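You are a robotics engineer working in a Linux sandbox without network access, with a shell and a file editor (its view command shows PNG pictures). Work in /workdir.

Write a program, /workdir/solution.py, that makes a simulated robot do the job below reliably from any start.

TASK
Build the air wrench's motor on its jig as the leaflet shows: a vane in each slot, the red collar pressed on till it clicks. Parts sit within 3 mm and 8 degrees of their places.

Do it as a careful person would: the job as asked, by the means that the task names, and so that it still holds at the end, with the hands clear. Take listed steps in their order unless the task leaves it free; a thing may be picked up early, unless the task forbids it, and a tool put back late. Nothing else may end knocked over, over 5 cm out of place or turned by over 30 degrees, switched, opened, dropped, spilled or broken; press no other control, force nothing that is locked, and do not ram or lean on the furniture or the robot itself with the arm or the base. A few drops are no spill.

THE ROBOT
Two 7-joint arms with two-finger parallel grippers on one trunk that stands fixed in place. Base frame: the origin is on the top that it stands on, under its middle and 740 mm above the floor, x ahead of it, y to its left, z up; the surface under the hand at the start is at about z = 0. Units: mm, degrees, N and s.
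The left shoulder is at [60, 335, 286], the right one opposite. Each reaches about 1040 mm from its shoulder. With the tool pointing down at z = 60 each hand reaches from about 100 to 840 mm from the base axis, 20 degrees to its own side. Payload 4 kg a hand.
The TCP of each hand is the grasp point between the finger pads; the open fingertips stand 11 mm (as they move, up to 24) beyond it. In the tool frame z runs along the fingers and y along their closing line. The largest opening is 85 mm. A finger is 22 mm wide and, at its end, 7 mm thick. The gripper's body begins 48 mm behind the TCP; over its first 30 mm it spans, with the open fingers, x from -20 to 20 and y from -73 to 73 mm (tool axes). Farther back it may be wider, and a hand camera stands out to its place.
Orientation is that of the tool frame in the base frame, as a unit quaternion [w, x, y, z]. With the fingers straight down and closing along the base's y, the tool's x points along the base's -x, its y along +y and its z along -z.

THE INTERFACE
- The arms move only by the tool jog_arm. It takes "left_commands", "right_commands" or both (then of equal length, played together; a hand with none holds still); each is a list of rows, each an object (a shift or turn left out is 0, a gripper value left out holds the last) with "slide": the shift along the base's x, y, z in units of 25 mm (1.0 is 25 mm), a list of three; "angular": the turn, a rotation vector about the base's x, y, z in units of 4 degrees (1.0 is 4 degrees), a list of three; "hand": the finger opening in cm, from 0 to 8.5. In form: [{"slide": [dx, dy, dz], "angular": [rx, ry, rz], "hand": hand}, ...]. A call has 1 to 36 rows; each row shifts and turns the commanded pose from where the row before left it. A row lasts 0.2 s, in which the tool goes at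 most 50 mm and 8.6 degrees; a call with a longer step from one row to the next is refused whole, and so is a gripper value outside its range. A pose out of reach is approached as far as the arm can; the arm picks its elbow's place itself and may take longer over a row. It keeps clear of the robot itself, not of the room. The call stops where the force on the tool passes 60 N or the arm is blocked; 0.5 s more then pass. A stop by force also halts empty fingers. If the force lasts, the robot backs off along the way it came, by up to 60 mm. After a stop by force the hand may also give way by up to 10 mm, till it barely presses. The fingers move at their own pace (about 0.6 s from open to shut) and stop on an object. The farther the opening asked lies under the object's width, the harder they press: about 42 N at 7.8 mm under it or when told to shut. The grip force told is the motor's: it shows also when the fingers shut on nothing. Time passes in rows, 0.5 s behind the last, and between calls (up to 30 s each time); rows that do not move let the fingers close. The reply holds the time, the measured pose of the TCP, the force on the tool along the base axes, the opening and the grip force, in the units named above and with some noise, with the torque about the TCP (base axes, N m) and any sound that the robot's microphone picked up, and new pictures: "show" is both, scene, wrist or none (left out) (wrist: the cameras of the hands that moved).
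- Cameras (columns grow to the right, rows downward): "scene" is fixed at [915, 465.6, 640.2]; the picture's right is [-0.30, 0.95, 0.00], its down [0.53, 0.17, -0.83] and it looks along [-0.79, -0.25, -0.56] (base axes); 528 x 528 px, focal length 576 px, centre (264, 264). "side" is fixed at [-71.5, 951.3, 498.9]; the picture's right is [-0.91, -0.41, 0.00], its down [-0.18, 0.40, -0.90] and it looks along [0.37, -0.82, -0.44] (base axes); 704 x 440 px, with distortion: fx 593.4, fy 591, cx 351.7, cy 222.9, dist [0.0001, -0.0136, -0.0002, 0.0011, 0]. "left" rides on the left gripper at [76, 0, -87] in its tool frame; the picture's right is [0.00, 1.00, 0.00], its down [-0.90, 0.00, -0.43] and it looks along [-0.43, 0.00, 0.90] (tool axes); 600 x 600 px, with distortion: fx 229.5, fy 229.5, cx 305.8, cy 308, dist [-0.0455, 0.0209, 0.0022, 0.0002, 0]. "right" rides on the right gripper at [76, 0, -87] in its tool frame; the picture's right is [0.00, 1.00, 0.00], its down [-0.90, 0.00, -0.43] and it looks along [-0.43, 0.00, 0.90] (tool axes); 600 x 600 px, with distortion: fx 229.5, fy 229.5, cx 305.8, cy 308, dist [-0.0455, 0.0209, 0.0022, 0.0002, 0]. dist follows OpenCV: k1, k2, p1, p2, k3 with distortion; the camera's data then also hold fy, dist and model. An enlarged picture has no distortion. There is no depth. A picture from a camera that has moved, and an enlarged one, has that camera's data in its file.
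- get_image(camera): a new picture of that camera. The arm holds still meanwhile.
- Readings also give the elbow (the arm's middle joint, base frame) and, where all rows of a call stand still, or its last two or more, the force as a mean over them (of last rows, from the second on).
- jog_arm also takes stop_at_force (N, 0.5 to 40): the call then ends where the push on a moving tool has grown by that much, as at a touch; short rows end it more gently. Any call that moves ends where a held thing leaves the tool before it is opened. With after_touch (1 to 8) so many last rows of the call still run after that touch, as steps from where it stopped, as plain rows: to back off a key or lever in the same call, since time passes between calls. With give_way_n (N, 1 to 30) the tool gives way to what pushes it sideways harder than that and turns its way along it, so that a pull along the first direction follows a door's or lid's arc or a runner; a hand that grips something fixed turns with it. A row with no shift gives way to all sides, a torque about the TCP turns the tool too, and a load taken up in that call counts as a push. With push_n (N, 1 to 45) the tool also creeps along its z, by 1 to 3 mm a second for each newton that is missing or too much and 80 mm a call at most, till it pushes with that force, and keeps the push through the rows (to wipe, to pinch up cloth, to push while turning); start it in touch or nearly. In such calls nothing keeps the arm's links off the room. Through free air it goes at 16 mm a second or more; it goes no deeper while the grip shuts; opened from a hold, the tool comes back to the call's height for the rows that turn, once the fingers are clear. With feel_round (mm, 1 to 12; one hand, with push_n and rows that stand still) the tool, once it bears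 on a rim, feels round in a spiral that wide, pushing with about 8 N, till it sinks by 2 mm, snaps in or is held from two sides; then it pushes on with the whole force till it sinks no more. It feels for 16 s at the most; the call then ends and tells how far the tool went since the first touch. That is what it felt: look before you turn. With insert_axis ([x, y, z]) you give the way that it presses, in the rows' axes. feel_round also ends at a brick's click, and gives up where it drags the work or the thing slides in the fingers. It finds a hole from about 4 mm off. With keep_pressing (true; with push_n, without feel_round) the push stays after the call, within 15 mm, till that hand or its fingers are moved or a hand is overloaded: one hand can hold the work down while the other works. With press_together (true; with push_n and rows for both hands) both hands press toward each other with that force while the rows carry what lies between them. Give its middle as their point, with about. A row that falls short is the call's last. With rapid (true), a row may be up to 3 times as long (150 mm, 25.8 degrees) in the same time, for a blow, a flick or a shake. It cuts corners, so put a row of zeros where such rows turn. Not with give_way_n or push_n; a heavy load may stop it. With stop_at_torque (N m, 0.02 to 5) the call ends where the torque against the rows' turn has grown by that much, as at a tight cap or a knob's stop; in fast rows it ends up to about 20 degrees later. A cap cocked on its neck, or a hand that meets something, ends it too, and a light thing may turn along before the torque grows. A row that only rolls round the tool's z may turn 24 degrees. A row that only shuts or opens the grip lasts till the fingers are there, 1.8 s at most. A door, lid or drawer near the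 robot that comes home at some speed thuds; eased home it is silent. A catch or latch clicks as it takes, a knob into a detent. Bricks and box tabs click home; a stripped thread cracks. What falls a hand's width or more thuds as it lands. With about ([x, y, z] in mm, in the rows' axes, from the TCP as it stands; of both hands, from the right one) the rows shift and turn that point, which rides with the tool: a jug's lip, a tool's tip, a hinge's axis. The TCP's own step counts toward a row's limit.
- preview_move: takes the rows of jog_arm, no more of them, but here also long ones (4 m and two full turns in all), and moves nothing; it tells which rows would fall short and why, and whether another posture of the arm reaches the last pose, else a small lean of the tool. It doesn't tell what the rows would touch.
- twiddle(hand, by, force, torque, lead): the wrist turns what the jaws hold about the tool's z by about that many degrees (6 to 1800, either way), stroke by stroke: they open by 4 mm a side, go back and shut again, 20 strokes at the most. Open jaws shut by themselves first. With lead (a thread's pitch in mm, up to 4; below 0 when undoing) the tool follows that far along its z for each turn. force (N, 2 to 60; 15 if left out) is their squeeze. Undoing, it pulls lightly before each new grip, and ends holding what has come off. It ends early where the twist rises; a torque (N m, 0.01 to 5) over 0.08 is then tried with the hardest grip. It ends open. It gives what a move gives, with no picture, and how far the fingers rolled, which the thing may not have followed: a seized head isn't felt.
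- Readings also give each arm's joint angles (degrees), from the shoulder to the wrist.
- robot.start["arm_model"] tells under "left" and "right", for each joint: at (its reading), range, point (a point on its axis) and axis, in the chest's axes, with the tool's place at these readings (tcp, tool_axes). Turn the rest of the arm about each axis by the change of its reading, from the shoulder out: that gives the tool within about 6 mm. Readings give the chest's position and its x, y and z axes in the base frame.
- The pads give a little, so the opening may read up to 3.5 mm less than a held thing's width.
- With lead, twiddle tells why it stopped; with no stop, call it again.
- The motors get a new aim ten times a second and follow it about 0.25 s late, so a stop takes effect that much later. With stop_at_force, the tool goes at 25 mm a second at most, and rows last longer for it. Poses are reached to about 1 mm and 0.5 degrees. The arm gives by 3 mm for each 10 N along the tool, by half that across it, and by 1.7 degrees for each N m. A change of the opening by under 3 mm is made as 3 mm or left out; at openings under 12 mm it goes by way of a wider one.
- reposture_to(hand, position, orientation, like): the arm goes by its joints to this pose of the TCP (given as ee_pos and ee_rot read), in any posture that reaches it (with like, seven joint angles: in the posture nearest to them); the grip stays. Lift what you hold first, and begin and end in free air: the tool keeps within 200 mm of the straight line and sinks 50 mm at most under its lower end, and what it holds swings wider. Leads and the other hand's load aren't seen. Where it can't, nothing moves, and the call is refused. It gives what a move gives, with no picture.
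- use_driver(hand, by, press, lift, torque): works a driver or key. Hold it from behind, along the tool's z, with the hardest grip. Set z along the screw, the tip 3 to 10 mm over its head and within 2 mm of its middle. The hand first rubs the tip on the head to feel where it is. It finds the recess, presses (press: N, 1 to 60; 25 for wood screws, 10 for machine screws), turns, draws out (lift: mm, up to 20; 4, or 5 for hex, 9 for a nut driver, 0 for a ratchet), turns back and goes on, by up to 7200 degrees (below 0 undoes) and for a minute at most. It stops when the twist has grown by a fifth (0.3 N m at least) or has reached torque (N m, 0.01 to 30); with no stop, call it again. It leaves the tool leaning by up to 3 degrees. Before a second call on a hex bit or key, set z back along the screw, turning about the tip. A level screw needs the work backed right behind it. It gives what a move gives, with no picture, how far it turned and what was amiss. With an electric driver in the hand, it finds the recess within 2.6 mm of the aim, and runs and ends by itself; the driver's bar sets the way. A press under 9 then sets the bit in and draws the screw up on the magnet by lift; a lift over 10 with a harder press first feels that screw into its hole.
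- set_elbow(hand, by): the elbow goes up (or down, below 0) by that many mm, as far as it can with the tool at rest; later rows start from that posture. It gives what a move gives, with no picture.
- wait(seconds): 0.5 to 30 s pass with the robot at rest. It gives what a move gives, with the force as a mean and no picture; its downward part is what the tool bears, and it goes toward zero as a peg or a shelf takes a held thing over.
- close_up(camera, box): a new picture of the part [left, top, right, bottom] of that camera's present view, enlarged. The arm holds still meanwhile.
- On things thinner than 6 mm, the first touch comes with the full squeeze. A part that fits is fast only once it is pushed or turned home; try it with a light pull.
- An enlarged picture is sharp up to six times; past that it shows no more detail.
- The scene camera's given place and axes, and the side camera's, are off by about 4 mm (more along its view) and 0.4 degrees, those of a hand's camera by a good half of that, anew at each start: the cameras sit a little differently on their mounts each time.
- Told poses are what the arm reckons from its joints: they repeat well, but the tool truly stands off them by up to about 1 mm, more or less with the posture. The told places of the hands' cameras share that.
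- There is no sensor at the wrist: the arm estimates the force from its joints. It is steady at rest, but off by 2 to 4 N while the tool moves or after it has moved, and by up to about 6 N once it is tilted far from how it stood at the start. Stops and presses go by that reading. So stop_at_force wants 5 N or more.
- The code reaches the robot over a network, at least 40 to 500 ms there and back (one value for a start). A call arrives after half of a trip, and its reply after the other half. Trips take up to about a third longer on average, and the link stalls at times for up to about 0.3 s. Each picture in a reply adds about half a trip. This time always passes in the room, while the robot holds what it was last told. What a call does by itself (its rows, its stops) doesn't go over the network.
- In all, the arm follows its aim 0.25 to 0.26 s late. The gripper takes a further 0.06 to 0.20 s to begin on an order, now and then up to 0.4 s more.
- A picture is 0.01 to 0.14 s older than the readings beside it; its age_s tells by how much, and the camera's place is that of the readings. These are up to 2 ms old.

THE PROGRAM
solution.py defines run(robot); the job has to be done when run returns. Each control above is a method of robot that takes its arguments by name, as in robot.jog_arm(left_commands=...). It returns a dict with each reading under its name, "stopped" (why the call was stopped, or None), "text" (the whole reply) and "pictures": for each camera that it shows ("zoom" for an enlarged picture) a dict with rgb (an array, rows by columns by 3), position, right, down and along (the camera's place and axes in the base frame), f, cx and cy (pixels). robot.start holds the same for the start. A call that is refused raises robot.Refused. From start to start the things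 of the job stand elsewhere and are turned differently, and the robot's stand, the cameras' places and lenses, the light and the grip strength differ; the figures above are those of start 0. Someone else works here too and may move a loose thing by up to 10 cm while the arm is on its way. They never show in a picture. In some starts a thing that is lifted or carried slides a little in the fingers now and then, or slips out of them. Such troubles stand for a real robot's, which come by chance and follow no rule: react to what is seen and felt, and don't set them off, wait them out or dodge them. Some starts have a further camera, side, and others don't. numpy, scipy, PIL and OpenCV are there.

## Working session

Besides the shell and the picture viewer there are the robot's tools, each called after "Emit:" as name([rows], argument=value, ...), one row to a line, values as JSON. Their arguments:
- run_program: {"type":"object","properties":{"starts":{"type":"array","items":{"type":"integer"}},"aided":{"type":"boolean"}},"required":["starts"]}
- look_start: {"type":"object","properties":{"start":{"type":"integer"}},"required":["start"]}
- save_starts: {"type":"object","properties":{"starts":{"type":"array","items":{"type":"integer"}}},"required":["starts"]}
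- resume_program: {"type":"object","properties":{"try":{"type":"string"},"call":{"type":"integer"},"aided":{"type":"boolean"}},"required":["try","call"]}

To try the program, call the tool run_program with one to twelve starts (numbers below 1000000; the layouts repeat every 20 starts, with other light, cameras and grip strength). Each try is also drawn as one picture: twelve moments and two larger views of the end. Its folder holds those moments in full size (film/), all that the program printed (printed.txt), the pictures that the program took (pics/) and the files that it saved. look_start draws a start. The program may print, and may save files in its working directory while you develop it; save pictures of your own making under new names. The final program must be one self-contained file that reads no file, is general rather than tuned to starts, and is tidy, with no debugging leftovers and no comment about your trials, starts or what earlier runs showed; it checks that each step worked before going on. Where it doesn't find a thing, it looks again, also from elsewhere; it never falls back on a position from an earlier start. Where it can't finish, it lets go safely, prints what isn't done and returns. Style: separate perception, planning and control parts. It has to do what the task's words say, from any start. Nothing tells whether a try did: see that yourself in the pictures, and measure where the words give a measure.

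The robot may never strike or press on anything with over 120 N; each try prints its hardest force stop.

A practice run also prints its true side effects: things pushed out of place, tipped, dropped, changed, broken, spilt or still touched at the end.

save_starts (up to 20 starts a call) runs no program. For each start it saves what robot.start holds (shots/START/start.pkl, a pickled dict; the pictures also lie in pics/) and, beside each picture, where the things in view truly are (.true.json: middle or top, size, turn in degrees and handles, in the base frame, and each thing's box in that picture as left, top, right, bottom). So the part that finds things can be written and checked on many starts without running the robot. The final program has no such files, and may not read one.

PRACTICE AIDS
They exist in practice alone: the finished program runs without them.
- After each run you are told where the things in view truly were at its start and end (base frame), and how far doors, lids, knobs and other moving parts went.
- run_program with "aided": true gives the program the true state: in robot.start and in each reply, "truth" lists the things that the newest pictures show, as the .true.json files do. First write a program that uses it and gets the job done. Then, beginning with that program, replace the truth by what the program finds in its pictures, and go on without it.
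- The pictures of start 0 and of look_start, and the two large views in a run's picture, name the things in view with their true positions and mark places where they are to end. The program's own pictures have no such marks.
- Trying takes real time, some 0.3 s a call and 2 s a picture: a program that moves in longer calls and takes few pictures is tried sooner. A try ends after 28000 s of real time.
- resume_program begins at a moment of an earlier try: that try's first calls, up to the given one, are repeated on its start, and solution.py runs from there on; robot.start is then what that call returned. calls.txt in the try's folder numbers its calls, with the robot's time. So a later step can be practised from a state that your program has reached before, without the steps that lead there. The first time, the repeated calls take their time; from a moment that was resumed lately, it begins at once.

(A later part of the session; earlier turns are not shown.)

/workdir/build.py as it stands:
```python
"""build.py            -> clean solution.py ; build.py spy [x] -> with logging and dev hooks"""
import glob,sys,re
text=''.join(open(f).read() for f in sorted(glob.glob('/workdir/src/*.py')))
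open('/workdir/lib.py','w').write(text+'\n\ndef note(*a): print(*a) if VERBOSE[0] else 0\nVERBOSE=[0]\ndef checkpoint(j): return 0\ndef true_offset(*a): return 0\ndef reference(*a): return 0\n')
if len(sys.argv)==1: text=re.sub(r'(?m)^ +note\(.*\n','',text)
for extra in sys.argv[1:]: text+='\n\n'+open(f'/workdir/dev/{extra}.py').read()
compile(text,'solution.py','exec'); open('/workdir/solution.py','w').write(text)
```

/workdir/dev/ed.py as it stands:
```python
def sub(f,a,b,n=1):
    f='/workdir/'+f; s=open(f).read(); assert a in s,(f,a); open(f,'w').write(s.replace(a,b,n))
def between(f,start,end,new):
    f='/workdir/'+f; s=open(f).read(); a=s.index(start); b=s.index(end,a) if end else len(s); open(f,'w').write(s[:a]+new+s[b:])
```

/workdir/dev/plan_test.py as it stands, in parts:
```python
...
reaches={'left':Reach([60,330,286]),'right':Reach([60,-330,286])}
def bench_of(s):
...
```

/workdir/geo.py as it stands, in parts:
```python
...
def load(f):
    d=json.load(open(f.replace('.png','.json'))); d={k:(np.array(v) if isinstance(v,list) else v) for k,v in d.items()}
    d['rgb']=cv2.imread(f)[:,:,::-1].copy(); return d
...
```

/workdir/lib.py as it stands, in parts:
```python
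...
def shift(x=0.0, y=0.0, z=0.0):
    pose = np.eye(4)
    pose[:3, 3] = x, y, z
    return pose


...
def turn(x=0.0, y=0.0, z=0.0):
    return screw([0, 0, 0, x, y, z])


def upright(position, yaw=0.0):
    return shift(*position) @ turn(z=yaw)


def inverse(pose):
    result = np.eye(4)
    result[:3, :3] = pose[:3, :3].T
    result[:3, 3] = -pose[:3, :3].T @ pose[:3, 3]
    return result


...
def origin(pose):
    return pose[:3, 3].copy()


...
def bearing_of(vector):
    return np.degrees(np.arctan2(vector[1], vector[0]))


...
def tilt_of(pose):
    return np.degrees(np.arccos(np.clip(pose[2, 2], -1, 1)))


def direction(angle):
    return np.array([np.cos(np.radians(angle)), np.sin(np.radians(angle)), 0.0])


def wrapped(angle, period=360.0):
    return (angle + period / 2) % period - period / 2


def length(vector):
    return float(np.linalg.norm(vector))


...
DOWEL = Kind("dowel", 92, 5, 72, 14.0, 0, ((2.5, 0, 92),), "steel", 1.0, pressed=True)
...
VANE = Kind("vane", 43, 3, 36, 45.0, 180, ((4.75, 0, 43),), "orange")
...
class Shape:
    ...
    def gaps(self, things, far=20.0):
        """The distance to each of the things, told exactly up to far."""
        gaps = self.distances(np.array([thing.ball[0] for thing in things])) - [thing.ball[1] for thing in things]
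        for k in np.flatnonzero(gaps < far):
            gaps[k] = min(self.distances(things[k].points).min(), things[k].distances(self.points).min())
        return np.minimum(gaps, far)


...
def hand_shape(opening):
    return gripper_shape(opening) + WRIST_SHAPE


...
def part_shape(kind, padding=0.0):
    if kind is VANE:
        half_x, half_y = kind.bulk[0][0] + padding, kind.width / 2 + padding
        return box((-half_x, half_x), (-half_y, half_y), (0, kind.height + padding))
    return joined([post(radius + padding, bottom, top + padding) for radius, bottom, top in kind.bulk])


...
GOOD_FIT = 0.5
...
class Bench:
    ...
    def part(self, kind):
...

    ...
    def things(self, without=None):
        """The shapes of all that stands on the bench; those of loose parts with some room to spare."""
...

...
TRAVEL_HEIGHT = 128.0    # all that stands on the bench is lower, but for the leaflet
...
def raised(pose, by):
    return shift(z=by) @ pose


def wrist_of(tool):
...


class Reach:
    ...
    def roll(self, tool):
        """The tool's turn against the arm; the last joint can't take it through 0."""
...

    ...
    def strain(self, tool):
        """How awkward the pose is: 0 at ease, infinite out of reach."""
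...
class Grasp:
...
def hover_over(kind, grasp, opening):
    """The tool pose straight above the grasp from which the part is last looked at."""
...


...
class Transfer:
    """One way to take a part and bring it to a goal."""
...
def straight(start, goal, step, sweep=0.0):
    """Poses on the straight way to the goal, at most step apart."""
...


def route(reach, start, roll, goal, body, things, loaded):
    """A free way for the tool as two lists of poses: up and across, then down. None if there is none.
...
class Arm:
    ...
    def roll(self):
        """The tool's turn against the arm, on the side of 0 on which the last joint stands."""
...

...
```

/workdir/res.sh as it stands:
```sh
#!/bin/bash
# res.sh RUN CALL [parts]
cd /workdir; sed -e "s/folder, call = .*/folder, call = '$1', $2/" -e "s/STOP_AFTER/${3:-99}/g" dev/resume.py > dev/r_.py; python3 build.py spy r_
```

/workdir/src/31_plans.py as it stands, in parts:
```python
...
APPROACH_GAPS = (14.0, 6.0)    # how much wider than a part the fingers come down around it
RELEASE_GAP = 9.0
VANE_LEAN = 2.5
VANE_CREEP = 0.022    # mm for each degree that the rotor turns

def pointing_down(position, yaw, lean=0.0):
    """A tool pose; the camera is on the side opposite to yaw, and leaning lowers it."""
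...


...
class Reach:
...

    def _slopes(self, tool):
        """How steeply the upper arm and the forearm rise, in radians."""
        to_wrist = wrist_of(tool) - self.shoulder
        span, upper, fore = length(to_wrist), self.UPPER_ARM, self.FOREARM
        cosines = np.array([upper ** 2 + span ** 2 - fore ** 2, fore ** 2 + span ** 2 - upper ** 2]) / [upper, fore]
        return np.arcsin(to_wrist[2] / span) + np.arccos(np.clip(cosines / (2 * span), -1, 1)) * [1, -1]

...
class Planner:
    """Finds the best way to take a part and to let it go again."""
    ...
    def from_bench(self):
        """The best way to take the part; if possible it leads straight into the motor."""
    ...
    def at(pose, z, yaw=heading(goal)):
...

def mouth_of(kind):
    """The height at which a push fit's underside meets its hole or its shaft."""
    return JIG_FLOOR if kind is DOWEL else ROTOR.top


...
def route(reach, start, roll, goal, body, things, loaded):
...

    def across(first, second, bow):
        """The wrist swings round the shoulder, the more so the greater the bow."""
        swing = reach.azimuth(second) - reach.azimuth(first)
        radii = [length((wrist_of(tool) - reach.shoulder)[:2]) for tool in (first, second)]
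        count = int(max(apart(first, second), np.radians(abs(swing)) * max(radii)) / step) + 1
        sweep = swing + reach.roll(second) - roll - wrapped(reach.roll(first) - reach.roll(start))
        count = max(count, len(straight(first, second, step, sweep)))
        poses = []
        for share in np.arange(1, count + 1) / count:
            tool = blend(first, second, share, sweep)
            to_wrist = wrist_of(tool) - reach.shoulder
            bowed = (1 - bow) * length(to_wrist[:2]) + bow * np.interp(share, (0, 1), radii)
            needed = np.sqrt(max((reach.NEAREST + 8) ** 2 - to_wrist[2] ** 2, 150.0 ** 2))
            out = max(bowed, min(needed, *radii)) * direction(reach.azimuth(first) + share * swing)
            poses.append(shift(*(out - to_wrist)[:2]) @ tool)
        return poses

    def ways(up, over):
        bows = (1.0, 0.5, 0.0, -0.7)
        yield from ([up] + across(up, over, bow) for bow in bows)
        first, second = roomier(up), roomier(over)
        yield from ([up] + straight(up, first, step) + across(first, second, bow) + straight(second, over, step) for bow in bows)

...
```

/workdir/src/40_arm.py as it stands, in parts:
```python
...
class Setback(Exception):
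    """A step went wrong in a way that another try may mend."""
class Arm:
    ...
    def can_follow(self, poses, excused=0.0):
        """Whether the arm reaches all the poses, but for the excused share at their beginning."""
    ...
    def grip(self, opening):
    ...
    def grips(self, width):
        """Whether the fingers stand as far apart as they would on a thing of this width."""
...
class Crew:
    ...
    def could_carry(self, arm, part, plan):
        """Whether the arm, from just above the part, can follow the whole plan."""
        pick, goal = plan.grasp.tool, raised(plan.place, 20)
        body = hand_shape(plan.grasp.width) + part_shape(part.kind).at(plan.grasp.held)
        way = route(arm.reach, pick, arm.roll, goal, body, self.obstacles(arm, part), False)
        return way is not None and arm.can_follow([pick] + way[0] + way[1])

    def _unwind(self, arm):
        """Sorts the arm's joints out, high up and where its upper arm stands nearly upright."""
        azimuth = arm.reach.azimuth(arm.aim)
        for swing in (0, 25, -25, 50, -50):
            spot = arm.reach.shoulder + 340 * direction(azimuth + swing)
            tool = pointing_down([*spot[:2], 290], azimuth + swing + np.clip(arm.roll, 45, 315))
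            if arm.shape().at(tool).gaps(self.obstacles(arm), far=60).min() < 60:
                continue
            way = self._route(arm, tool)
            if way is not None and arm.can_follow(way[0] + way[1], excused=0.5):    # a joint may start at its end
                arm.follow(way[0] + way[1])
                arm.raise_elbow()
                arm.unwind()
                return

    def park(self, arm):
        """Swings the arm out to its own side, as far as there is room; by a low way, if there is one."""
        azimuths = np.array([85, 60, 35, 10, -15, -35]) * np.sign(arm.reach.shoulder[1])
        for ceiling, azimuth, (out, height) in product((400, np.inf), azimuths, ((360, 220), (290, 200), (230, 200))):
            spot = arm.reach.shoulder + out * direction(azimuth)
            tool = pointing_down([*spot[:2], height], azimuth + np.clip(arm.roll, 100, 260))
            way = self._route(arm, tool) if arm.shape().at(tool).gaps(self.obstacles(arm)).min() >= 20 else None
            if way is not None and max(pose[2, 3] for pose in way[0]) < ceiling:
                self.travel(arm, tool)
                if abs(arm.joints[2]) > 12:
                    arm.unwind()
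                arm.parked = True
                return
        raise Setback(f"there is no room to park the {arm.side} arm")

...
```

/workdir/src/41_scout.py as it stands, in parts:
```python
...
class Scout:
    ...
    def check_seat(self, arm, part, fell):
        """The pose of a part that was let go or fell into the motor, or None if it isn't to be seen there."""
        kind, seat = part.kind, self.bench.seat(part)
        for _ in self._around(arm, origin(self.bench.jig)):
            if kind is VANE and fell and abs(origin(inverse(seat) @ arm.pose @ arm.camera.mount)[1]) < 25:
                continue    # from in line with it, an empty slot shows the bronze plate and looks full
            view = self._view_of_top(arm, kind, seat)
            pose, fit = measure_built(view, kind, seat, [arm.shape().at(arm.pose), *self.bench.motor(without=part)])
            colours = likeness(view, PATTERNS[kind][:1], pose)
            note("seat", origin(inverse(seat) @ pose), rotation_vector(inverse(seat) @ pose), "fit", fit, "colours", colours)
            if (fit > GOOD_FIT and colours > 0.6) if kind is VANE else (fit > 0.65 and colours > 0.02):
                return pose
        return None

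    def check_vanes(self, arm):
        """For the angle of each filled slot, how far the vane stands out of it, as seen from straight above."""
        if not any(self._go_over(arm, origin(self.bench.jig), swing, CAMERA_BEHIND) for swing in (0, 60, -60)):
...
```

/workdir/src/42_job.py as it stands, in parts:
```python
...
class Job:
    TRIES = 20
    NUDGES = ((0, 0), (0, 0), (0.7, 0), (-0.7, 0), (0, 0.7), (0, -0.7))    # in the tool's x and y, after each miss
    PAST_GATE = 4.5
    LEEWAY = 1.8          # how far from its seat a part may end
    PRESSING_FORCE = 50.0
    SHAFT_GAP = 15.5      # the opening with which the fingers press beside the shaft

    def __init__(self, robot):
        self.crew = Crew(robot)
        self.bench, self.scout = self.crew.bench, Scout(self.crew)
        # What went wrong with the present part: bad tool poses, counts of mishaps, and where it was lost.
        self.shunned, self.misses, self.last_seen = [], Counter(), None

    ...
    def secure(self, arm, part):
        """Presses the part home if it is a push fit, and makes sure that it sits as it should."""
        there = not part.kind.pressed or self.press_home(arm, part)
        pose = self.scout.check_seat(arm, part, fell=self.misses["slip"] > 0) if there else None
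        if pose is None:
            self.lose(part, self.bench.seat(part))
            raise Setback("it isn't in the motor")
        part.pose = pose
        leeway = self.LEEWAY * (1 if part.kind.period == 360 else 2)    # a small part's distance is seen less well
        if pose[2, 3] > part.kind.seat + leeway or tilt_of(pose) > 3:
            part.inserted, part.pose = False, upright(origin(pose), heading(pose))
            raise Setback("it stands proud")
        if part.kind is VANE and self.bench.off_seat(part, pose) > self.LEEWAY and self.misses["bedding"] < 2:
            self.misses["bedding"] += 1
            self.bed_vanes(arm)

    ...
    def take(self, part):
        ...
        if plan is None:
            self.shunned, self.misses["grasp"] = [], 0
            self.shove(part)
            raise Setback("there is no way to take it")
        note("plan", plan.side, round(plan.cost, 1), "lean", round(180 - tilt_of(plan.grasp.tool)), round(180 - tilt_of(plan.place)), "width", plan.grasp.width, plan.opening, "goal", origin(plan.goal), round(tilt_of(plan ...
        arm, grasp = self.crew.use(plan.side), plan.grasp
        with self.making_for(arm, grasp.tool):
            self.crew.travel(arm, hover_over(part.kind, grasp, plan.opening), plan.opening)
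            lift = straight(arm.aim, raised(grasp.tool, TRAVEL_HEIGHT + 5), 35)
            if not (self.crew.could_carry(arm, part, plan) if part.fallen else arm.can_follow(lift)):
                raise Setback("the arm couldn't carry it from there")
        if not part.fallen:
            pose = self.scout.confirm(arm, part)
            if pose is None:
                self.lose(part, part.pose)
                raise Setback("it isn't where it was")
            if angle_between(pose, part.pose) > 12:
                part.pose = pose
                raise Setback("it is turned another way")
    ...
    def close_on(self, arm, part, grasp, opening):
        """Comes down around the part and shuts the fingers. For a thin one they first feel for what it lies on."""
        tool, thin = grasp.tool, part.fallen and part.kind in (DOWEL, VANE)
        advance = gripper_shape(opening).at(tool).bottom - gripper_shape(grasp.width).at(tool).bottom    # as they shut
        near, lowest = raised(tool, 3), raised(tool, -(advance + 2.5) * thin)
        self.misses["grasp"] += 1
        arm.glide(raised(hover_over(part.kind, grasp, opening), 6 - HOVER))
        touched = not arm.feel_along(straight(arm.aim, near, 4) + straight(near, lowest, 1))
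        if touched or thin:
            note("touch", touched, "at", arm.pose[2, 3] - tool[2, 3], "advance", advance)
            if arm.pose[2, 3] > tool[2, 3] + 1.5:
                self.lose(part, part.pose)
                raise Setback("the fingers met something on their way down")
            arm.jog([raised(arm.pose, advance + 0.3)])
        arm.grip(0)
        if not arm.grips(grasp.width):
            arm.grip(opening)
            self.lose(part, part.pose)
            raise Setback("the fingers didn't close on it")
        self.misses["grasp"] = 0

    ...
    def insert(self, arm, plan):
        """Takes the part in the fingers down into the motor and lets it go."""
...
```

```bash
cd /workdir && python3 - <<'E'
import sys; sys.path.insert(0,'dev')
from ed import *
sub('src/41_scout.py','''        """The pose of a part that was let go or fell into the motor, or None if it isn't to be seen there."""
        kind, seat = part.kind, self.bench.seat(part)
''','''        """The pose of a part that was let go or fell into the motor, or None if it isn't to be seen there.

        If it seems to stand proud, a second look decides.
        """
        kind, seat, seen = part.kind, self.bench.seat(part), None
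''')
sub('src/41_scout.py','''            if (fit > GOOD_FIT and colours > 0.6) if kind is VANE else (fit > 0.65 and colours > 0.02):
                return pose
        return None
''','''            if (fit > GOOD_FIT and colours > 0.6) if kind is VANE else (fit > 0.65 and colours > 0.02):
                if is_home(kind, pose) or seen is not None:
                    return pose
                seen = pose
        return seen
''')
sub('src/31_plans.py','''def mouth_of(kind):''','''def is_home(kind, pose):
    """Whether a part in the motor is down on its seat. A small part's distance is seen less well."""
    return pose[2, 3] < kind.seat + LEEWAY * (1 if kind.period == 360 else 2) and tilt_of(pose) < 3


def mouth_of(kind):''')
sub('src/31_plans.py','''RELEASE_GAP = 9.0
''','''RELEASE_GAP = 9.0
LEEWAY = 1.8             # how far from its seat a part may end
''')
sub('src/42_job.py','''    LEEWAY = 1.8          # how far from its seat a part may end
''','')
sub('src/42_job.py','''        leeway = self.LEEWAY * (1 if part.kind.period == 360 else 2)    # a small part's distance is seen less well
        if pose[2, 3] > part.kind.seat + leeway or tilt_of(pose) > 3:
''','''        if not is_home(part.kind, pose):
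''')
s=open('src/42_job.py').read().replace('self.LEEWAY','LEEWAY'); open('src/42_job.py','w').write(s)
sub('src/42_job.py','''        arm.grip(0)
        part.pose, arm.load, arm.held = pose, part, inverse(tool) @ pose
''','''        arm.grip(0)
        if not arm.grips(arm.load_width):
            raise Setback("it has rolled out from between the fingers")
        part.pose, arm.load, arm.held = pose, part, inverse(tool) @ pose
''')
sub('src/40_arm.py','''        azimuth = arm.reach.azimuth(arm.aim)
        for swing in (0, 25, -25, 50, -50):
            spot = arm.reach.shoulder + 340 * direction(azimuth + swing)
            tool = pointing_down([*spot[:2], 290], azimuth + swing + np.clip(arm.roll, 45, 315))
''','''        azimuths = np.arange(-45, 100, 20) * np.sign(arm.reach.shoulder[1])
        for azimuth in sorted(azimuths, key=lambda each: abs(each - arm.reach.azimuth(arm.aim))):
            spot = arm.reach.shoulder + 340 * direction(azimuth)
            tool = pointing_down([*spot[:2], 290], azimuth + np.clip(arm.roll, 45, 315))
''')
E
python3 build.py spy; grep -h "isn't where it was" -B1 runs/0[56]*/log.txt | grep confirm | wc -l
cat > dev/moved_test.py <<'E'
import sys; sys.path.insert(0,'/workdir/dev')
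from plan_test import *
for s in map(int,sys.argv[1:]):
    b=bench_of(s); rng=np.random.default_rng(s); out=[]; t0=time.time(); n=0
    for p in b.parts:
        if p.kind not in (VANE,DOWEL) and not p.fallen:
            home=p.pose
            for k in range(4):
                for _ in range(100):
                    p.pose=shift(*(rng.uniform(50,100)*direction(rng.uniform(0,360))))@home@turn(z=rng.uniform(-30,30))
                    if part_shape(p.kind).at(p.pose).gaps(b.things(p)).min()>8: break
                t=Planner(b,p,reaches,None,[]).from_bench(); x=text(b,p,t); n+=1
                if 'NO' in x: out.append(f'{p.kind.name[:4]}@{origin(p.pose)[:2].round()}:{x}(gap{part_shape(p.kind).at(p.pose).gaps(b.things(p)).min():.0f})')
        p.pose=b.seat(p); p.built=True
    print(s,n,' '.join(out),f'{time.time()-t0:.0f}s',flush=True)
E
(python3 dev/moved_test.py 0 1 2 3 4 5 6 7 8 9 > /tmp/a.txt & python3 dev/moved_test.py 10 11 12 13 14 15 16 17 18 19 > /tmp/b.txt; wait; cat /tmp/a.txt /tmp/b.txt)
```

```text
13
0 24 coll@[ 56. -59.]:NONE(gap16) 18s
1 24  17s
2 24  18s
3 24 coll@[  -7. -285.]:NONE(gap11) 18s
4 24  17s
5 24  17s
6 24  17s
7 24  15s
8 24  18s
9 24  17s
10 24  18s
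11 24  18s
12 24  17s
13 24  16s
14 24 bron@[ 69. 134.]:l27/l30,30/NOROUTE(gap20) 16s
15 24  15s
16 24 bron@[   8. -160.]:r25/l20,20/NOROUTE(gap20) 15s
17 24  15s
18 20  16s
19 24 cyli@[-53. 144.]:l17/l10,10/NOROUTE(gap20) cyli@[ -6. 150.]:l20/l10,10/NOROUTE(gap20) 20s
```

```bash
cd /workdir && cat > dev/pole_test.py <<'E'
import sys; sys.path.insert(0,'/workdir/dev')
from plan_test import *
for s in map(int,sys.argv[1:]):
    b=bench_of(s); rng=np.random.default_rng(s); out=[]; t0=time.time(); n=0
    for p in b.parts:
        if p.kind not in (VANE,DOWEL) and not p.fallen:
            for k in range(8):
                for _ in range(1000):
                    p.pose=upright([rng.uniform(-70,130),rng.choice([-1,1])*rng.uniform(90,260),0],rng.uniform(0,360))
                    if part_shape(p.kind).at(p.pose).gaps(b.things(p),far=60).min()>30: break
                t=Planner(b,p,reaches,None,[]).from_bench(); x=text(b,p,t); n+=1
                if t is not None:
                    r=reaches[t.side]; az=85*np.sign(r.shoulder[1]); park=pointing_down([*(r.shoulder+360*direction(az))[:2],220],az+180)
                    if route(r,park,180,hover_over(p.kind,t.grasp,t.opening),hand_shape(t.opening),b.things(),False) is None: x+='NOCOME'
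                if 'NO' in x: out.append(f'{p.kind.name[:4]}@{origin(p.pose)[:2].round()}:{x}')
        p.pose=b.seat(p); p.built=True
    print(s,n,' '.join(out),f'{time.time()-t0:.0f}s',flush=True)
E
(python3 dev/pole_test.py 0 3 > /tmp/a.txt & python3 dev/pole_test.py 1 19 > /tmp/b.txt; wait; cat /tmp/a.txt /tmp/b.txt)
```

```text
0 48 bron@[-69. 236.]:l35/l30,30/NOROUTE bron@[ -10. -162.]:r30/l20,20/NOROUTE bron@[ -45. -200.]:r22/l20,20B/NOROUTE bron@[-43. 213.]:l25/l20,20B/NOROUTE roto@[ -25. -196.]:r22/l30,30/NOROUTE cyli@[-47. 214.]:l32/l20,20/NOROUTE allo@[  -8. -136.]:r23/l20,20/NOROUTE allo@[ -42. -211.]:r20/l20,20B/NOROUTE bear@[ -52. -257.]:r23/l30,30B/NOROUTE bear@[ -52. -157.]:r19/l10,10/NOROUTE 35s
3 48 bron@[-38. 109.]:l24/l20,20B/NOROUTE bron@[ -64. -154.]:r26/l20,20/NOROUTE cyli@[-31. 236.]:l29/l30,30B/NOROUTE allo@[ -52. -119.]:r21/l10,10/NOROUTE allo@[ -14. -128.]:r25/l20,20/NOROUTE bear@[ -8. 220.]:l20/l30,30B/NOROUTE bear@[-43. 110.]:l20/l10,10/NOROUTENOCOME 36s
1 48 bron@[ 38. 146.]:l26/l30,30/NOROUTE bron@[  -9. -113.]:r37/l30,30B/NOROUTENOCOME bron@[ -29. -135.]:r22/l20,20/NOROUTE bron@[ -38. -178.]:r29/l20,20/NOROUTE roto@[ -58. -199.]:r16/l10,10/NOROUTE allo@[ -48. -138.]:r20/l10,10/NOROUTE allo@[ -55. -126.]:r18/l10,10/NOROUTE allo@[-24. 233.]:l24/l30,30B/NOROUTE bear@[ -30. -219.]:r21/l30,30B/NOROUTE bear@[-28. -93.]:NONE coll@[-12. 223.]:l21/l30,30B/NOROUTE 35s
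19 48 bron@[  14. -137.]:r24/l20,20/NOROUTE bron@[   4. -182.]:r33/l30,30/NOROUTE bron@[  31. -176.]:r31/l30,30/NOROUTE bron@[ -57. -107.]:r19/NOROUTE roto@[ -52. -204.]:l22/l30,30/NOROUTE cyli@[ -54. -175.]:r17/l10,10/NOROUTE allo@[  -1. -160.]:r24/l20,20/NOROUTE allo@[ -14. -218.]:r25/l30,30B/NOROUTE allo@[ -44. -111.]:r22/l10,10/NOROUTE allo@[-39. 187.]:l35/l20,20/NOROUTE bear@[-25. 111.]:l20/l10,10/NOROUTE coll@[-13.  92.]:NONE 29s
```

```bash
cd /workdir && cat > dev/pole_cases.py <<'E'
import sys; sys.path.insert(0,'/workdir/dev')
from plan_test import *
import copy
cases=[]
for s in map(int,sys.argv[2:]):
    b=bench_of(s); rng=np.random.default_rng(s)
    for i,p in enumerate(b.parts):
        if p.kind not in (VANE,DOWEL) and not p.fallen:
            for k in range(8):
                for _ in range(1000):
                    p.pose=upright([rng.uniform(-70,130),rng.choice([-1,1])*rng.uniform(90,260),0],rng.uniform(0,360))
                    if part_shape(p.kind).at(p.pose).gaps(b.things(p),far=60).min()>30: break
                t=Planner(b,p,reaches,None,[]).from_bench()
                if t is not None: cases.append((s,i,p.pose,t.side,t.grasp.held,t.grasp.width,t.opening,t.goal))
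        p.pose=b.seat(p); p.built=True
pickle.dump(cases,open(sys.argv[1],'wb'))
E
(python3 dev/pole_cases.py /tmp/c1.pkl 0 3 & python3 dev/pole_cases.py /tmp/c2.pkl 1 19; wait)
cat > dev/pole_test.py <<'E'
import sys; sys.path.insert(0,'/workdir/dev')
from plan_test import *
cases=pickle.load(open('/tmp/c1.pkl','rb'))+pickle.load(open('/tmp/c2.pkl','rb'))
def setup(c):
    s,i,pose,side,held,width,opening,goal=c
    b=bench_of(s)
    for p in b.parts[:i]: p.pose=b.seat(p); p.built=True
    p=b.parts[i]; p.pose=pose
    return b,p,Transfer(0,side,Grasp(pose,held,width),opening,goal),reaches[side]
if __name__=='__main__':
  bad=Counter(); t0=time.time()
  for n,c in enumerate(cases):
    b,p,t,r=setup(c)
    body=hand_shape(t.grasp.width)+part_shape(p.kind).at(t.grasp.held)
    az=85*np.sign(r.shoulder[1]); park=pointing_down([*(r.shoulder+360*direction(az))[:2],220],az+180)
    for name,way in (('go',route(r,raised(t.grasp.tool,20),r.roll(t.grasp.tool),raised(t.place,14),body,b.things(p),True)),('come',route(r,park,180,hover_over(p.kind,t.grasp,t.opening),hand_shape(t.opening),b.things(),False))):
        if way is None:
            bad[name]+=1; g=t.grasp.tool
            if len(sys.argv)>1: print(n,name,p.kind.name[:4],t.side,origin(g)[:2].round(),'az',round(r.azimuth(g)),'rad',round(length((wrist_of(g)-r.shoulder)[:2])),'roll',round(r.roll(g)),'->',round(r.roll(t.place)),'lean',round(180-tilt_of(g)),'gap',body.at(raised(g,140)).gaps(b.things(p)).min().round())
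        else:
            bad[name+' strained']+=any(r.strain(x)==np.inf for x in way[0]+way[1]); bad[name+' high']+=max(x[2,3] for x in way[0])>400
  print(len(cases),bad,time.time()-t0)
E
python3 dev/pole_test.py v
```

```text
1 go bron left [-70. 232.] az -119 rad 287 roll 26 -> 304 lean 30 gap 18.0
2 go bron right [ -11. -162.] az 130 rad 266 roll 30 -> 73 lean 20 gap 20.0
3 go bron right [ -46. -200.] az 130 rad 274 roll 182 -> 48 lean 20 gap 20.0
5 go bron left [-43. 212.] az -123 rad 259 roll 192 -> 266 lean 20 gap 20.0
8 go roto right [ -16. -187.] az 83 rad 255 roll 323 -> 149 lean 30 gap 20.0
20 go cyli left [-47. 207.] az -114 rad 249 roll 27 -> 330 lean 20 gap 17.0
28 go allo right [  -9. -136.] az 131 rad 267 roll 45 -> 152 lean 20 gap 20.0
31 go allo right [ -42. -211.] az 139 rad 259 roll 192 -> 210 lean 20 gap 20.0
33 go bear right [ -53. -251.] az 122 rad 271 roll 159 -> 178 lean 30 gap 20.0
39 go bear right [ -52. -159.] az 122 rad 258 roll 177 -> 116 lean 10 gap 20.0
50 go bron left [-39. 109.] az -135 rad 288 roll 126 -> 260 lean 20 gap 20.0
55 go bron right [ -65. -153.] az 139 rad 303 roll 29 -> 60 lean 20 gap 20.0
64 go cyli left [-36. 228.] az -126 rad 293 roll 187 -> 121 lean 30 gap 20.0
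73 go allo right [ -50. -119.] az 128 rad 264 roll 56 -> 305 lean 10 gap 20.0
76 go allo right [ -15. -128.] az 131 rad 273 roll 47 -> 298 lean 20 gap 20.0
80 go bear left [-11. 215.] az -122 rad 290 roll 180 -> 195 lean 30 gap 20.0
87 go bear left [-41. 109.] az -126 rad 263 roll 118 -> 193 lean 10 gap 20.0
87 come bear left [-41. 109.] az -126 rad 263 roll 118 -> 193 lean 10 gap 20.0
98 go bron left [ 34. 145.] az -128 rad 283 roll 322 -> 324 lean 30 gap 20.0
99 go bron right [ -13. -113.] az 140 rad 294 roll 230 -> 188 lean 30 gap 20.0
99 come bron right [ -13. -113.] az 140 rad 294 roll 230 -> 188 lean 30 gap 20.0
100 go bron right [ -30. -135.] az 135 rad 276 roll 45 -> 211 lean 20 gap 20.0
102 go bron right [ -38. -178.] az 137 rad 272 roll 25 -> 47 lean 20 gap 20.0
104 go roto right [ -59. -195.] az 127 rad 231 roll 165 -> 135 lean 10 gap 20.0
120 go allo right [ -46. -139.] az 126 rad 262 roll 212 -> 162 lean 10 gap 20.0
123 go allo right [ -53. -128.] az 123 rad 283 roll 195 -> 203 lean 10 gap 20.0
127 go allo left [-26. 230.] az -130 rad 286 roll 181 -> 313 lean 30 gap 20.0
130 go bear right [ -34. -214.] az 129 rad 304 roll 180 -> 190 lean 30 gap 20.0
140 go coll left [-16. 218.] az -122 rad 290 roll 182 -> 170 lean 30 gap 20.0
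143 go bron right [  13. -136.] az 126 rad 258 roll 46 -> 73 lean 20 gap 20.0
145 go bron right [   0. -181.] az 135 rad 288 roll 25 -> 43 lean 30 gap 20.0
147 go bron right [  27. -175.] az 133 rad 266 roll 32 -> 31 lean 30 gap 20.0
148 go bron right [ -60. -111.] az 119 rad 250 roll 295 -> 328 lean 0 gap 20.0
155 go roto left [ -62. -198.] az -120 rad 519 roll 270 -> 230 lean 30 gap 20.0
163 go cyli right [ -56. -173.] az 127 rad 249 roll 182 -> 205 lean 10 gap 20.0
167 go allo right [  -1. -159.] az 129 rad 258 roll 35 -> 35 lean 20 gap 20.0
168 go allo right [ -17. -215.] az 133 rad 290 roll 188 -> 100 lean 30 gap 20.0
171 go allo right [ -42. -110.] az 126 rad 262 roll 242 -> 165 lean 10 gap 20.0
172 go allo left [-39. 186.] az -138 rad 268 roll 338 -> 35 lean 20 gap 20.0
179 go bear left [-24. 111.] az -122 rad 256 roll 119 -> 277 lean 10 gap 7.0
190 Counter({'go': 38, 'come strained': 34, 'come high': np.int64(18), 'go strained': 12, 'go high': np.int64(7), 'come': 2}) 92.31814289093018
```

```bash
cd /workdir && python3 - <<'E'
import sys; sys.path.insert(0,'dev')
from ed import *
sub('src/31_plans.py','''    def _slopes(self, tool):''','''    def tool_at(self, azimuth, out, height, roll):
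        """The pose of a tool that points straight down, this far out from the shoulder."""
        return pointing_down([*(self.shoulder + out * direction(azimuth))[:2], height], azimuth + roll)

    def _slopes(self, tool):''')
sub('src/31_plans.py','''    def across(first, second, bow):''','''    def across(first, second, bow, roll=roll):''')
sub('src/31_plans.py','''        sweep = swing + reach.roll(second) - roll - wrapped(reach.roll(first) - reach.roll(start))''','''        sweep = swing + reach.roll(second) - roll - wrapped(reach.roll(first) - roll)''')
sub('src/31_plans.py','''        bows = (1.0, 0.5, 0.0, -0.7)
''','''        bows, pole = (1.0, 0.5, 0.0, -0.7), bearing_of(-reach.shoulder)
        sides = [np.sign(reach.azimuth(tool) - pole) for tool in (up, over)]
        if sides[0] != sides[1]:    # past the trunk's pole there is only room for an upright hand near the shoulder
            kept = np.clip(reach.roll(up if sides[0] * pole > 0 else over), 30, 330)
            first, second = (reach.tool_at(pole + 20 * side, 185, max(up[2, 3], over[2, 3]) + 20, kept) for side in sides)
            yield [up] + across(up, first, 1.0) + across(first, second, 1.0, kept) + across(second, over, 1.0, kept)
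''')
sub('src/40_arm.py','''            spot = arm.reach.shoulder + 340 * direction(azimuth)
            tool = pointing_down([*spot[:2], 290], azimuth + np.clip(arm.roll, 45, 315))
''','''            tool = arm.reach.tool_at(azimuth, 340, 290, np.clip(arm.roll, 45, 315))
''')
sub('src/40_arm.py','''            spot = arm.reach.shoulder + out * direction(azimuth)
            tool = pointing_down([*spot[:2], height], azimuth + np.clip(arm.roll, 100, 260))
''','''            tool = arm.reach.tool_at(azimuth, out, height, np.clip(arm.roll, 100, 260))
''')
E
python3 build.py spy; python3 dev/pole_test.py v
```

```text
1 go bron left [-70. 232.] az -119 rad 287 roll 26 -> 304 lean 30 gap 18.0
8 go roto right [ -16. -187.] az 83 rad 255 roll 323 -> 149 lean 30 gap 20.0
155 go roto left [ -62. -198.] az -120 rad 519 roll 270 -> 230 lean 30 gap 20.0
190 Counter({'go strained': 5, 'come strained': 4, 'go high': np.int64(3), 'go': 3, 'come high': np.int64(0)}) 65.11381983757019
```

```bash
cd /workdir && python3 - <<'E'
import sys; sys.path.insert(0,'dev')
from ed import *
sub('src/40_arm.py','''        """Whether the arm, from just above the part, can follow the whole plan."""
''','''        """Whether the arm, from just above the part, can lift it and has a way on; with a fallen one, in its present posture."""
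''')
sub('src/40_arm.py','''        return way is not None and arm.can_follow([pick] + way[0] + way[1])
''','''        lift = straight(arm.aim, raised(pick, TRAVEL_HEIGHT + 5), 35)
        return way is not None and arm.can_follow([pick] + way[0] + way[1] if part.fallen else lift)
''')
sub('src/42_job.py','''            lift = straight(arm.aim, raised(grasp.tool, TRAVEL_HEIGHT + 5), 35)
            if not (self.crew.could_carry(arm, part, plan) if part.fallen else arm.can_follow(lift)):
''','''            if not self.crew.could_carry(arm, part, plan):
''')
E
./res.sh 066_start143 431; cat slips.sh; cat dev/slip.py | head -60
```

```text
#!/bin/bash
# slips.sh RUN CALL nparts 'plan'   (one injected slip per part, practice only)
cd /workdir; sed -e "s/folder, call = .*/folder, call = '$1', $2; _SLIP['plan'] = $4/" -e "s/STOP_AFTER/${3:-99}/g" dev/resume.py > dev/r_.py; python3 build.py spy slip r_


_SLIP = dict(left=None, plan=[], had=[])
_plain_jog, _plain_take = Arm.jog, Job.take
def _take(self, part):
    arm = _plain_take(self, part)
    _SLIP["job"] = self
    _SLIP["left"] = _SLIP["plan"].pop(0) if _SLIP["plan"] and part not in _SLIP["had"] else None
    _SLIP["had"].append(part)
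    return arm
def _jog(self, poses, opening=None, **options):
    """practice only: lets go when the load's path has come within so many mm of the end of its way"""
    if self.load is not None and _SLIP["left"] is not None:
        seat = _SLIP["job"].bench.seat(self.load)
        where, amount = _SLIP["left"]
        for k, pose in enumerate(poses):
            p = origin(pose @ self.held); off = length((p - origin(seat))[:2])
            if (where == "far" and off < amount) or (where == "over" and off < 3 and p[2] < amount) or (where == "up" and p[2] > amount):
                _SLIP["left"] = None
                load, self.load = self.load, None
                _plain_jog(self, poses[:k + 1], opening, **options)
                _plain_jog(self, [self.aim], self.opening + 4); _plain_jog(self, [self.aim], 0)
                self.load = load
                self.robot.get_image(camera="scene"); a = self.robot.last_truth; self.robot.get_image(camera=self.side)
                jig = _SLIP["job"].bench.jig
                seen = {tuple(t["centre"]): t for t in a + self.robot.last_truth if load.kind.name.split()[0] in t["name"]}
                note("== INJECTED", load.kind.name, where, amount, "from", moved(inverse(jig), p).round(), "->", [(moved(inverse(jig), c).round().astype(int).tolist(), t["tilt"]) for c, t in seen.items() if not (abs(c[2] - 30) < 1.5 and t["tilt"] < 5)])
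                raise Setback("it slipped out of the fingers")
    return _plain_jog(self, poses, opening, **options)
Arm.jog, Job.take = _jog, _take
```

Emit:
resume_program(try="066_start143", call=431, aided=true)

```text
start 143: the program ran to its end; ended at 916 s after 52 calls; force stops 0; side effects: none; picture: runs/067_start143/film.png
truly, at the start (base frame, mm): long dowel middle [315.0, 160.0, 54.0], turned -90.0 degrees; bronze end plate middle [369.0, 336.0, 8.0], turned 65.0 degrees; slotted rotor middle [323.0, -38.0, 40.0], turned 93.0 degrees; motor cylinder middle [216.0, 354.0, 24.0], turned 130.0 degrees; fibre vane middle [200.0, -110.0, 30.0], turned -90.0 degrees; fibre vane middle [200.0, -140.0, 30.0], turned -90.0 degrees; fibre vane middle [200.0, -170.0, 30.0], turned -90.0 degrees; fibre vane middle [200.0, -200.0, 30.0], turned -90.0 degrees; fibre vane middle [200.0, -230.0, 30.0], turned -90.0 degrees; fibre vane middle [200.0, -260.0, 30.0], turned -90.0 degrees; alloy end plate middle [325.0, -339.0, 6.0], turned -102.0 degrees; rotor bearing middle [379.0, 89.0, 4.0], turned -138.0 degrees; snap collar middle [34.0, -212.0, 5.0], turned -56.0 degrees; leaflet middle [533.0, -1.0, 133.0], turned -92.0 degrees; tool oil tin middle [607.0, -550.0, 55.0], turned -76.0 degrees; leaflet middle [833.0, -290.0, 133.0], turned 90.0 degrees
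truly, at the end (base frame, mm): long dowel middle [268.0, 10.0, 60.0], turned -89.0 degrees; bronze end plate middle [245.0, 10.0, 38.0], turned -90.0 degrees; slotted rotor middle [245.0, 10.0, 73.0], turned 91.0 degrees; motor cylinder middle [245.0, 10.0, 66.0], turned -89.0 degrees; fibre vane middle [234.0, 16.0, 67.0], turned -29.0 degrees; fibre vane middle [235.0, 4.0, 67.0], turned -148.0 degrees; fibre vane middle [245.0, 22.0, 67.0], turned -89.0 degrees; fibre vane middle [245.0, -2.0, 67.0], turned -89.0 degrees; fibre vane middle [255.0, 16.0, 67.0], turned 31.0 degrees; fibre vane middle [256.0, 4.0, 67.0], turned -29.0 degrees; alloy end plate middle [245.0, 9.0, 95.0], turned -88.0 degrees; rotor bearing middle [245.0, 10.0, 97.0], turned -108.0 degrees; snap collar middle [245.0, 10.0, 106.0], turned -64.0 degrees
```

```bash
cd /workdir && grep -v "pic\|close_up" runs/067_start143/log.txt | sed -e 's/dow(.*//' | cut -c1-230 | sed -n 8,36p
```

```text
hunches [('colla', 0.79, -36.0, -163.0)]
recognise collar 0.79 [ -36.26 -163.39    0.  ] [ -36.34 -163.75    0.  ] 0 fit 0.88 colours 1.0
suspects []
plan right 21.6 lean 20 20 width 22 36.0 goal [244.12   9.98 101.  ] 0
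  #443 t832.5 r n28  3.6 [-38.4, -163.7, 142.5] F [-0.2, 1.9, -1.1] g 0.0 w 36.9 q [17, -44, -88, 132, -29, 58, -85]  
  #444 t835.8 set_elbow 108.02 [-38.0, -163.5, 142.7] q [-13, -15, -142, 133, 8, 48, -136] 
  #445 t837.3 r n3   [-38.2, -163.9, 49.3] F [0.2, 2.3, 0.4] g 0.0 w 36.9 q [-22, -33, -151, 140, 0, 25, -131]  
confirm [ -36.24 -162.87    0.  ] 0.0 was [ -36.34 -163.75    0.  ] 0.0 fit 0.91 colours 1.0
  #448 t840.4 r n4   [-37.8, -163.2, 41.2] F [0.9, 2.8, 0.9] g 0.1 w 36.3 q [-24, -34, -152, 140, -1, 23, -130]  
  #449 t842.6 r n6 {'stop_at_force': 7.0}  [-38.8, -162.5, 28.9] F [-0.4, 1.1, 1.6] g 0.0 w 36.3 q [-25, -36, -153, 140, -3, 20, -129]  
  #450 t843.9 r n1  0.0 [-38.9, -162.5, 29.1] F [0.6, 2.0, 1.0] g 37.7 w 22.0 q [-25, -36, -153, 140, -2, 20, -129]  
ref None
  #451 t845.6 r n4   [-38.2, -163.3, 48.7] F [-0.2, 1.4, 0.3] g 37.8 w 22.0 q [-22, -32, -150, 140, -1, 24, -129]  
  #453 t855.7 r n33   [295.5, -93.2, 290.4] F [0.3, 0.1, -0.4] g 38.1 w 22.0 q [-79, -13, -109, 103, -13, 73, -116]  
  REFUSED reposture_to it found no way there; nothing moved
  #455 t862.3 r n17   [229.5, 9.6, 168.6] F [-1.0, 2.3, 0.1] g 37.0 w 22.0 q [-67, -24, -131, 117, 0, 39, -68]  
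  #457 t865.0 r n5   [229.7, 9.4, 152.5] F [-0.1, 1.5, 1.4] g 38.0 w 22.0 q [-68, -26, -132, 119, -2, 36, -66]  
hold [-7.26  0.06 28.19] moved [ 0.1   0.06 -0.09] [0.09 0.85 0.  ] fit 0.89 true ([-0.3, -0.7, -0.1], 0) tilt 0.55
mark shaft [ 0.73 -0.94  0.  ] 0.0 fit 1.0
  #460 t868.3 r n4   [242.6, 9.8, 152.0] F [0.0, 0.1, -0.4] g 38.2 w 22.0 q [-72, -26, -132, 118, -2, 36, -64]  
  #461 t870.5 r n6 {'stop_at_force': 7.0}  [242.7, 9.4, 144.3] F [-1.1, 0.2, -0.5] g 37.8 w 22.0 q [-72, -27, -133, 119, -3, 34, -63]  
  #462 t872.9 r n7 {'stop_at_force': 14.0}  [243.0, 9.5, 131.6] F [1.2, 2.0, 3.9] g 38.2 w 22.0 q [-73, -29, -134, 120, -5, 32, -62]  
lowered [245.49   9.38 102.6 ] [245.22   9.53 101.  ]
  #463 t874.2 r n1  3.1 [242.9, 9.5, 130.5] F [0.1, 1.2, 0.0] g 0.0 w 30.7 q [-73, -29, -134, 120, -5, 32, -62]  
  #464 t876.0 r n4   [242.8, 9.4, 154.9] F [-0.4, 1.1, 0.1] g 0.0 w 30.7 q [-72, -26, -133, 118, -2, 36, -64]  
  #466 t878.7 r n6   [297.5, -93.6, 290.5] F [-0.8, -1.9, 0.5] g 0.1 w 30.7 q [-89, -10, -122, 103, -9, 72, -62]  
  #467 t885.7 reposture_to  [297.6, -94.1, 290.1] q [39, 5, -6, 104, 1, 70, -77] 
  #469 t888.4 r n6  1.55 [243.8, 9.7, 151.7] F [0.4, -1.1, -0.3] g 0.0 w 15.5 q [54, 22, -9, 111, 5, 47, -66]  
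mark shaft [ 0.4  -1.29  0.  ] 0.0 fit 1.0
```

```bash
cd /workdir && python3 build.py spy
```

```text
(no output)
```

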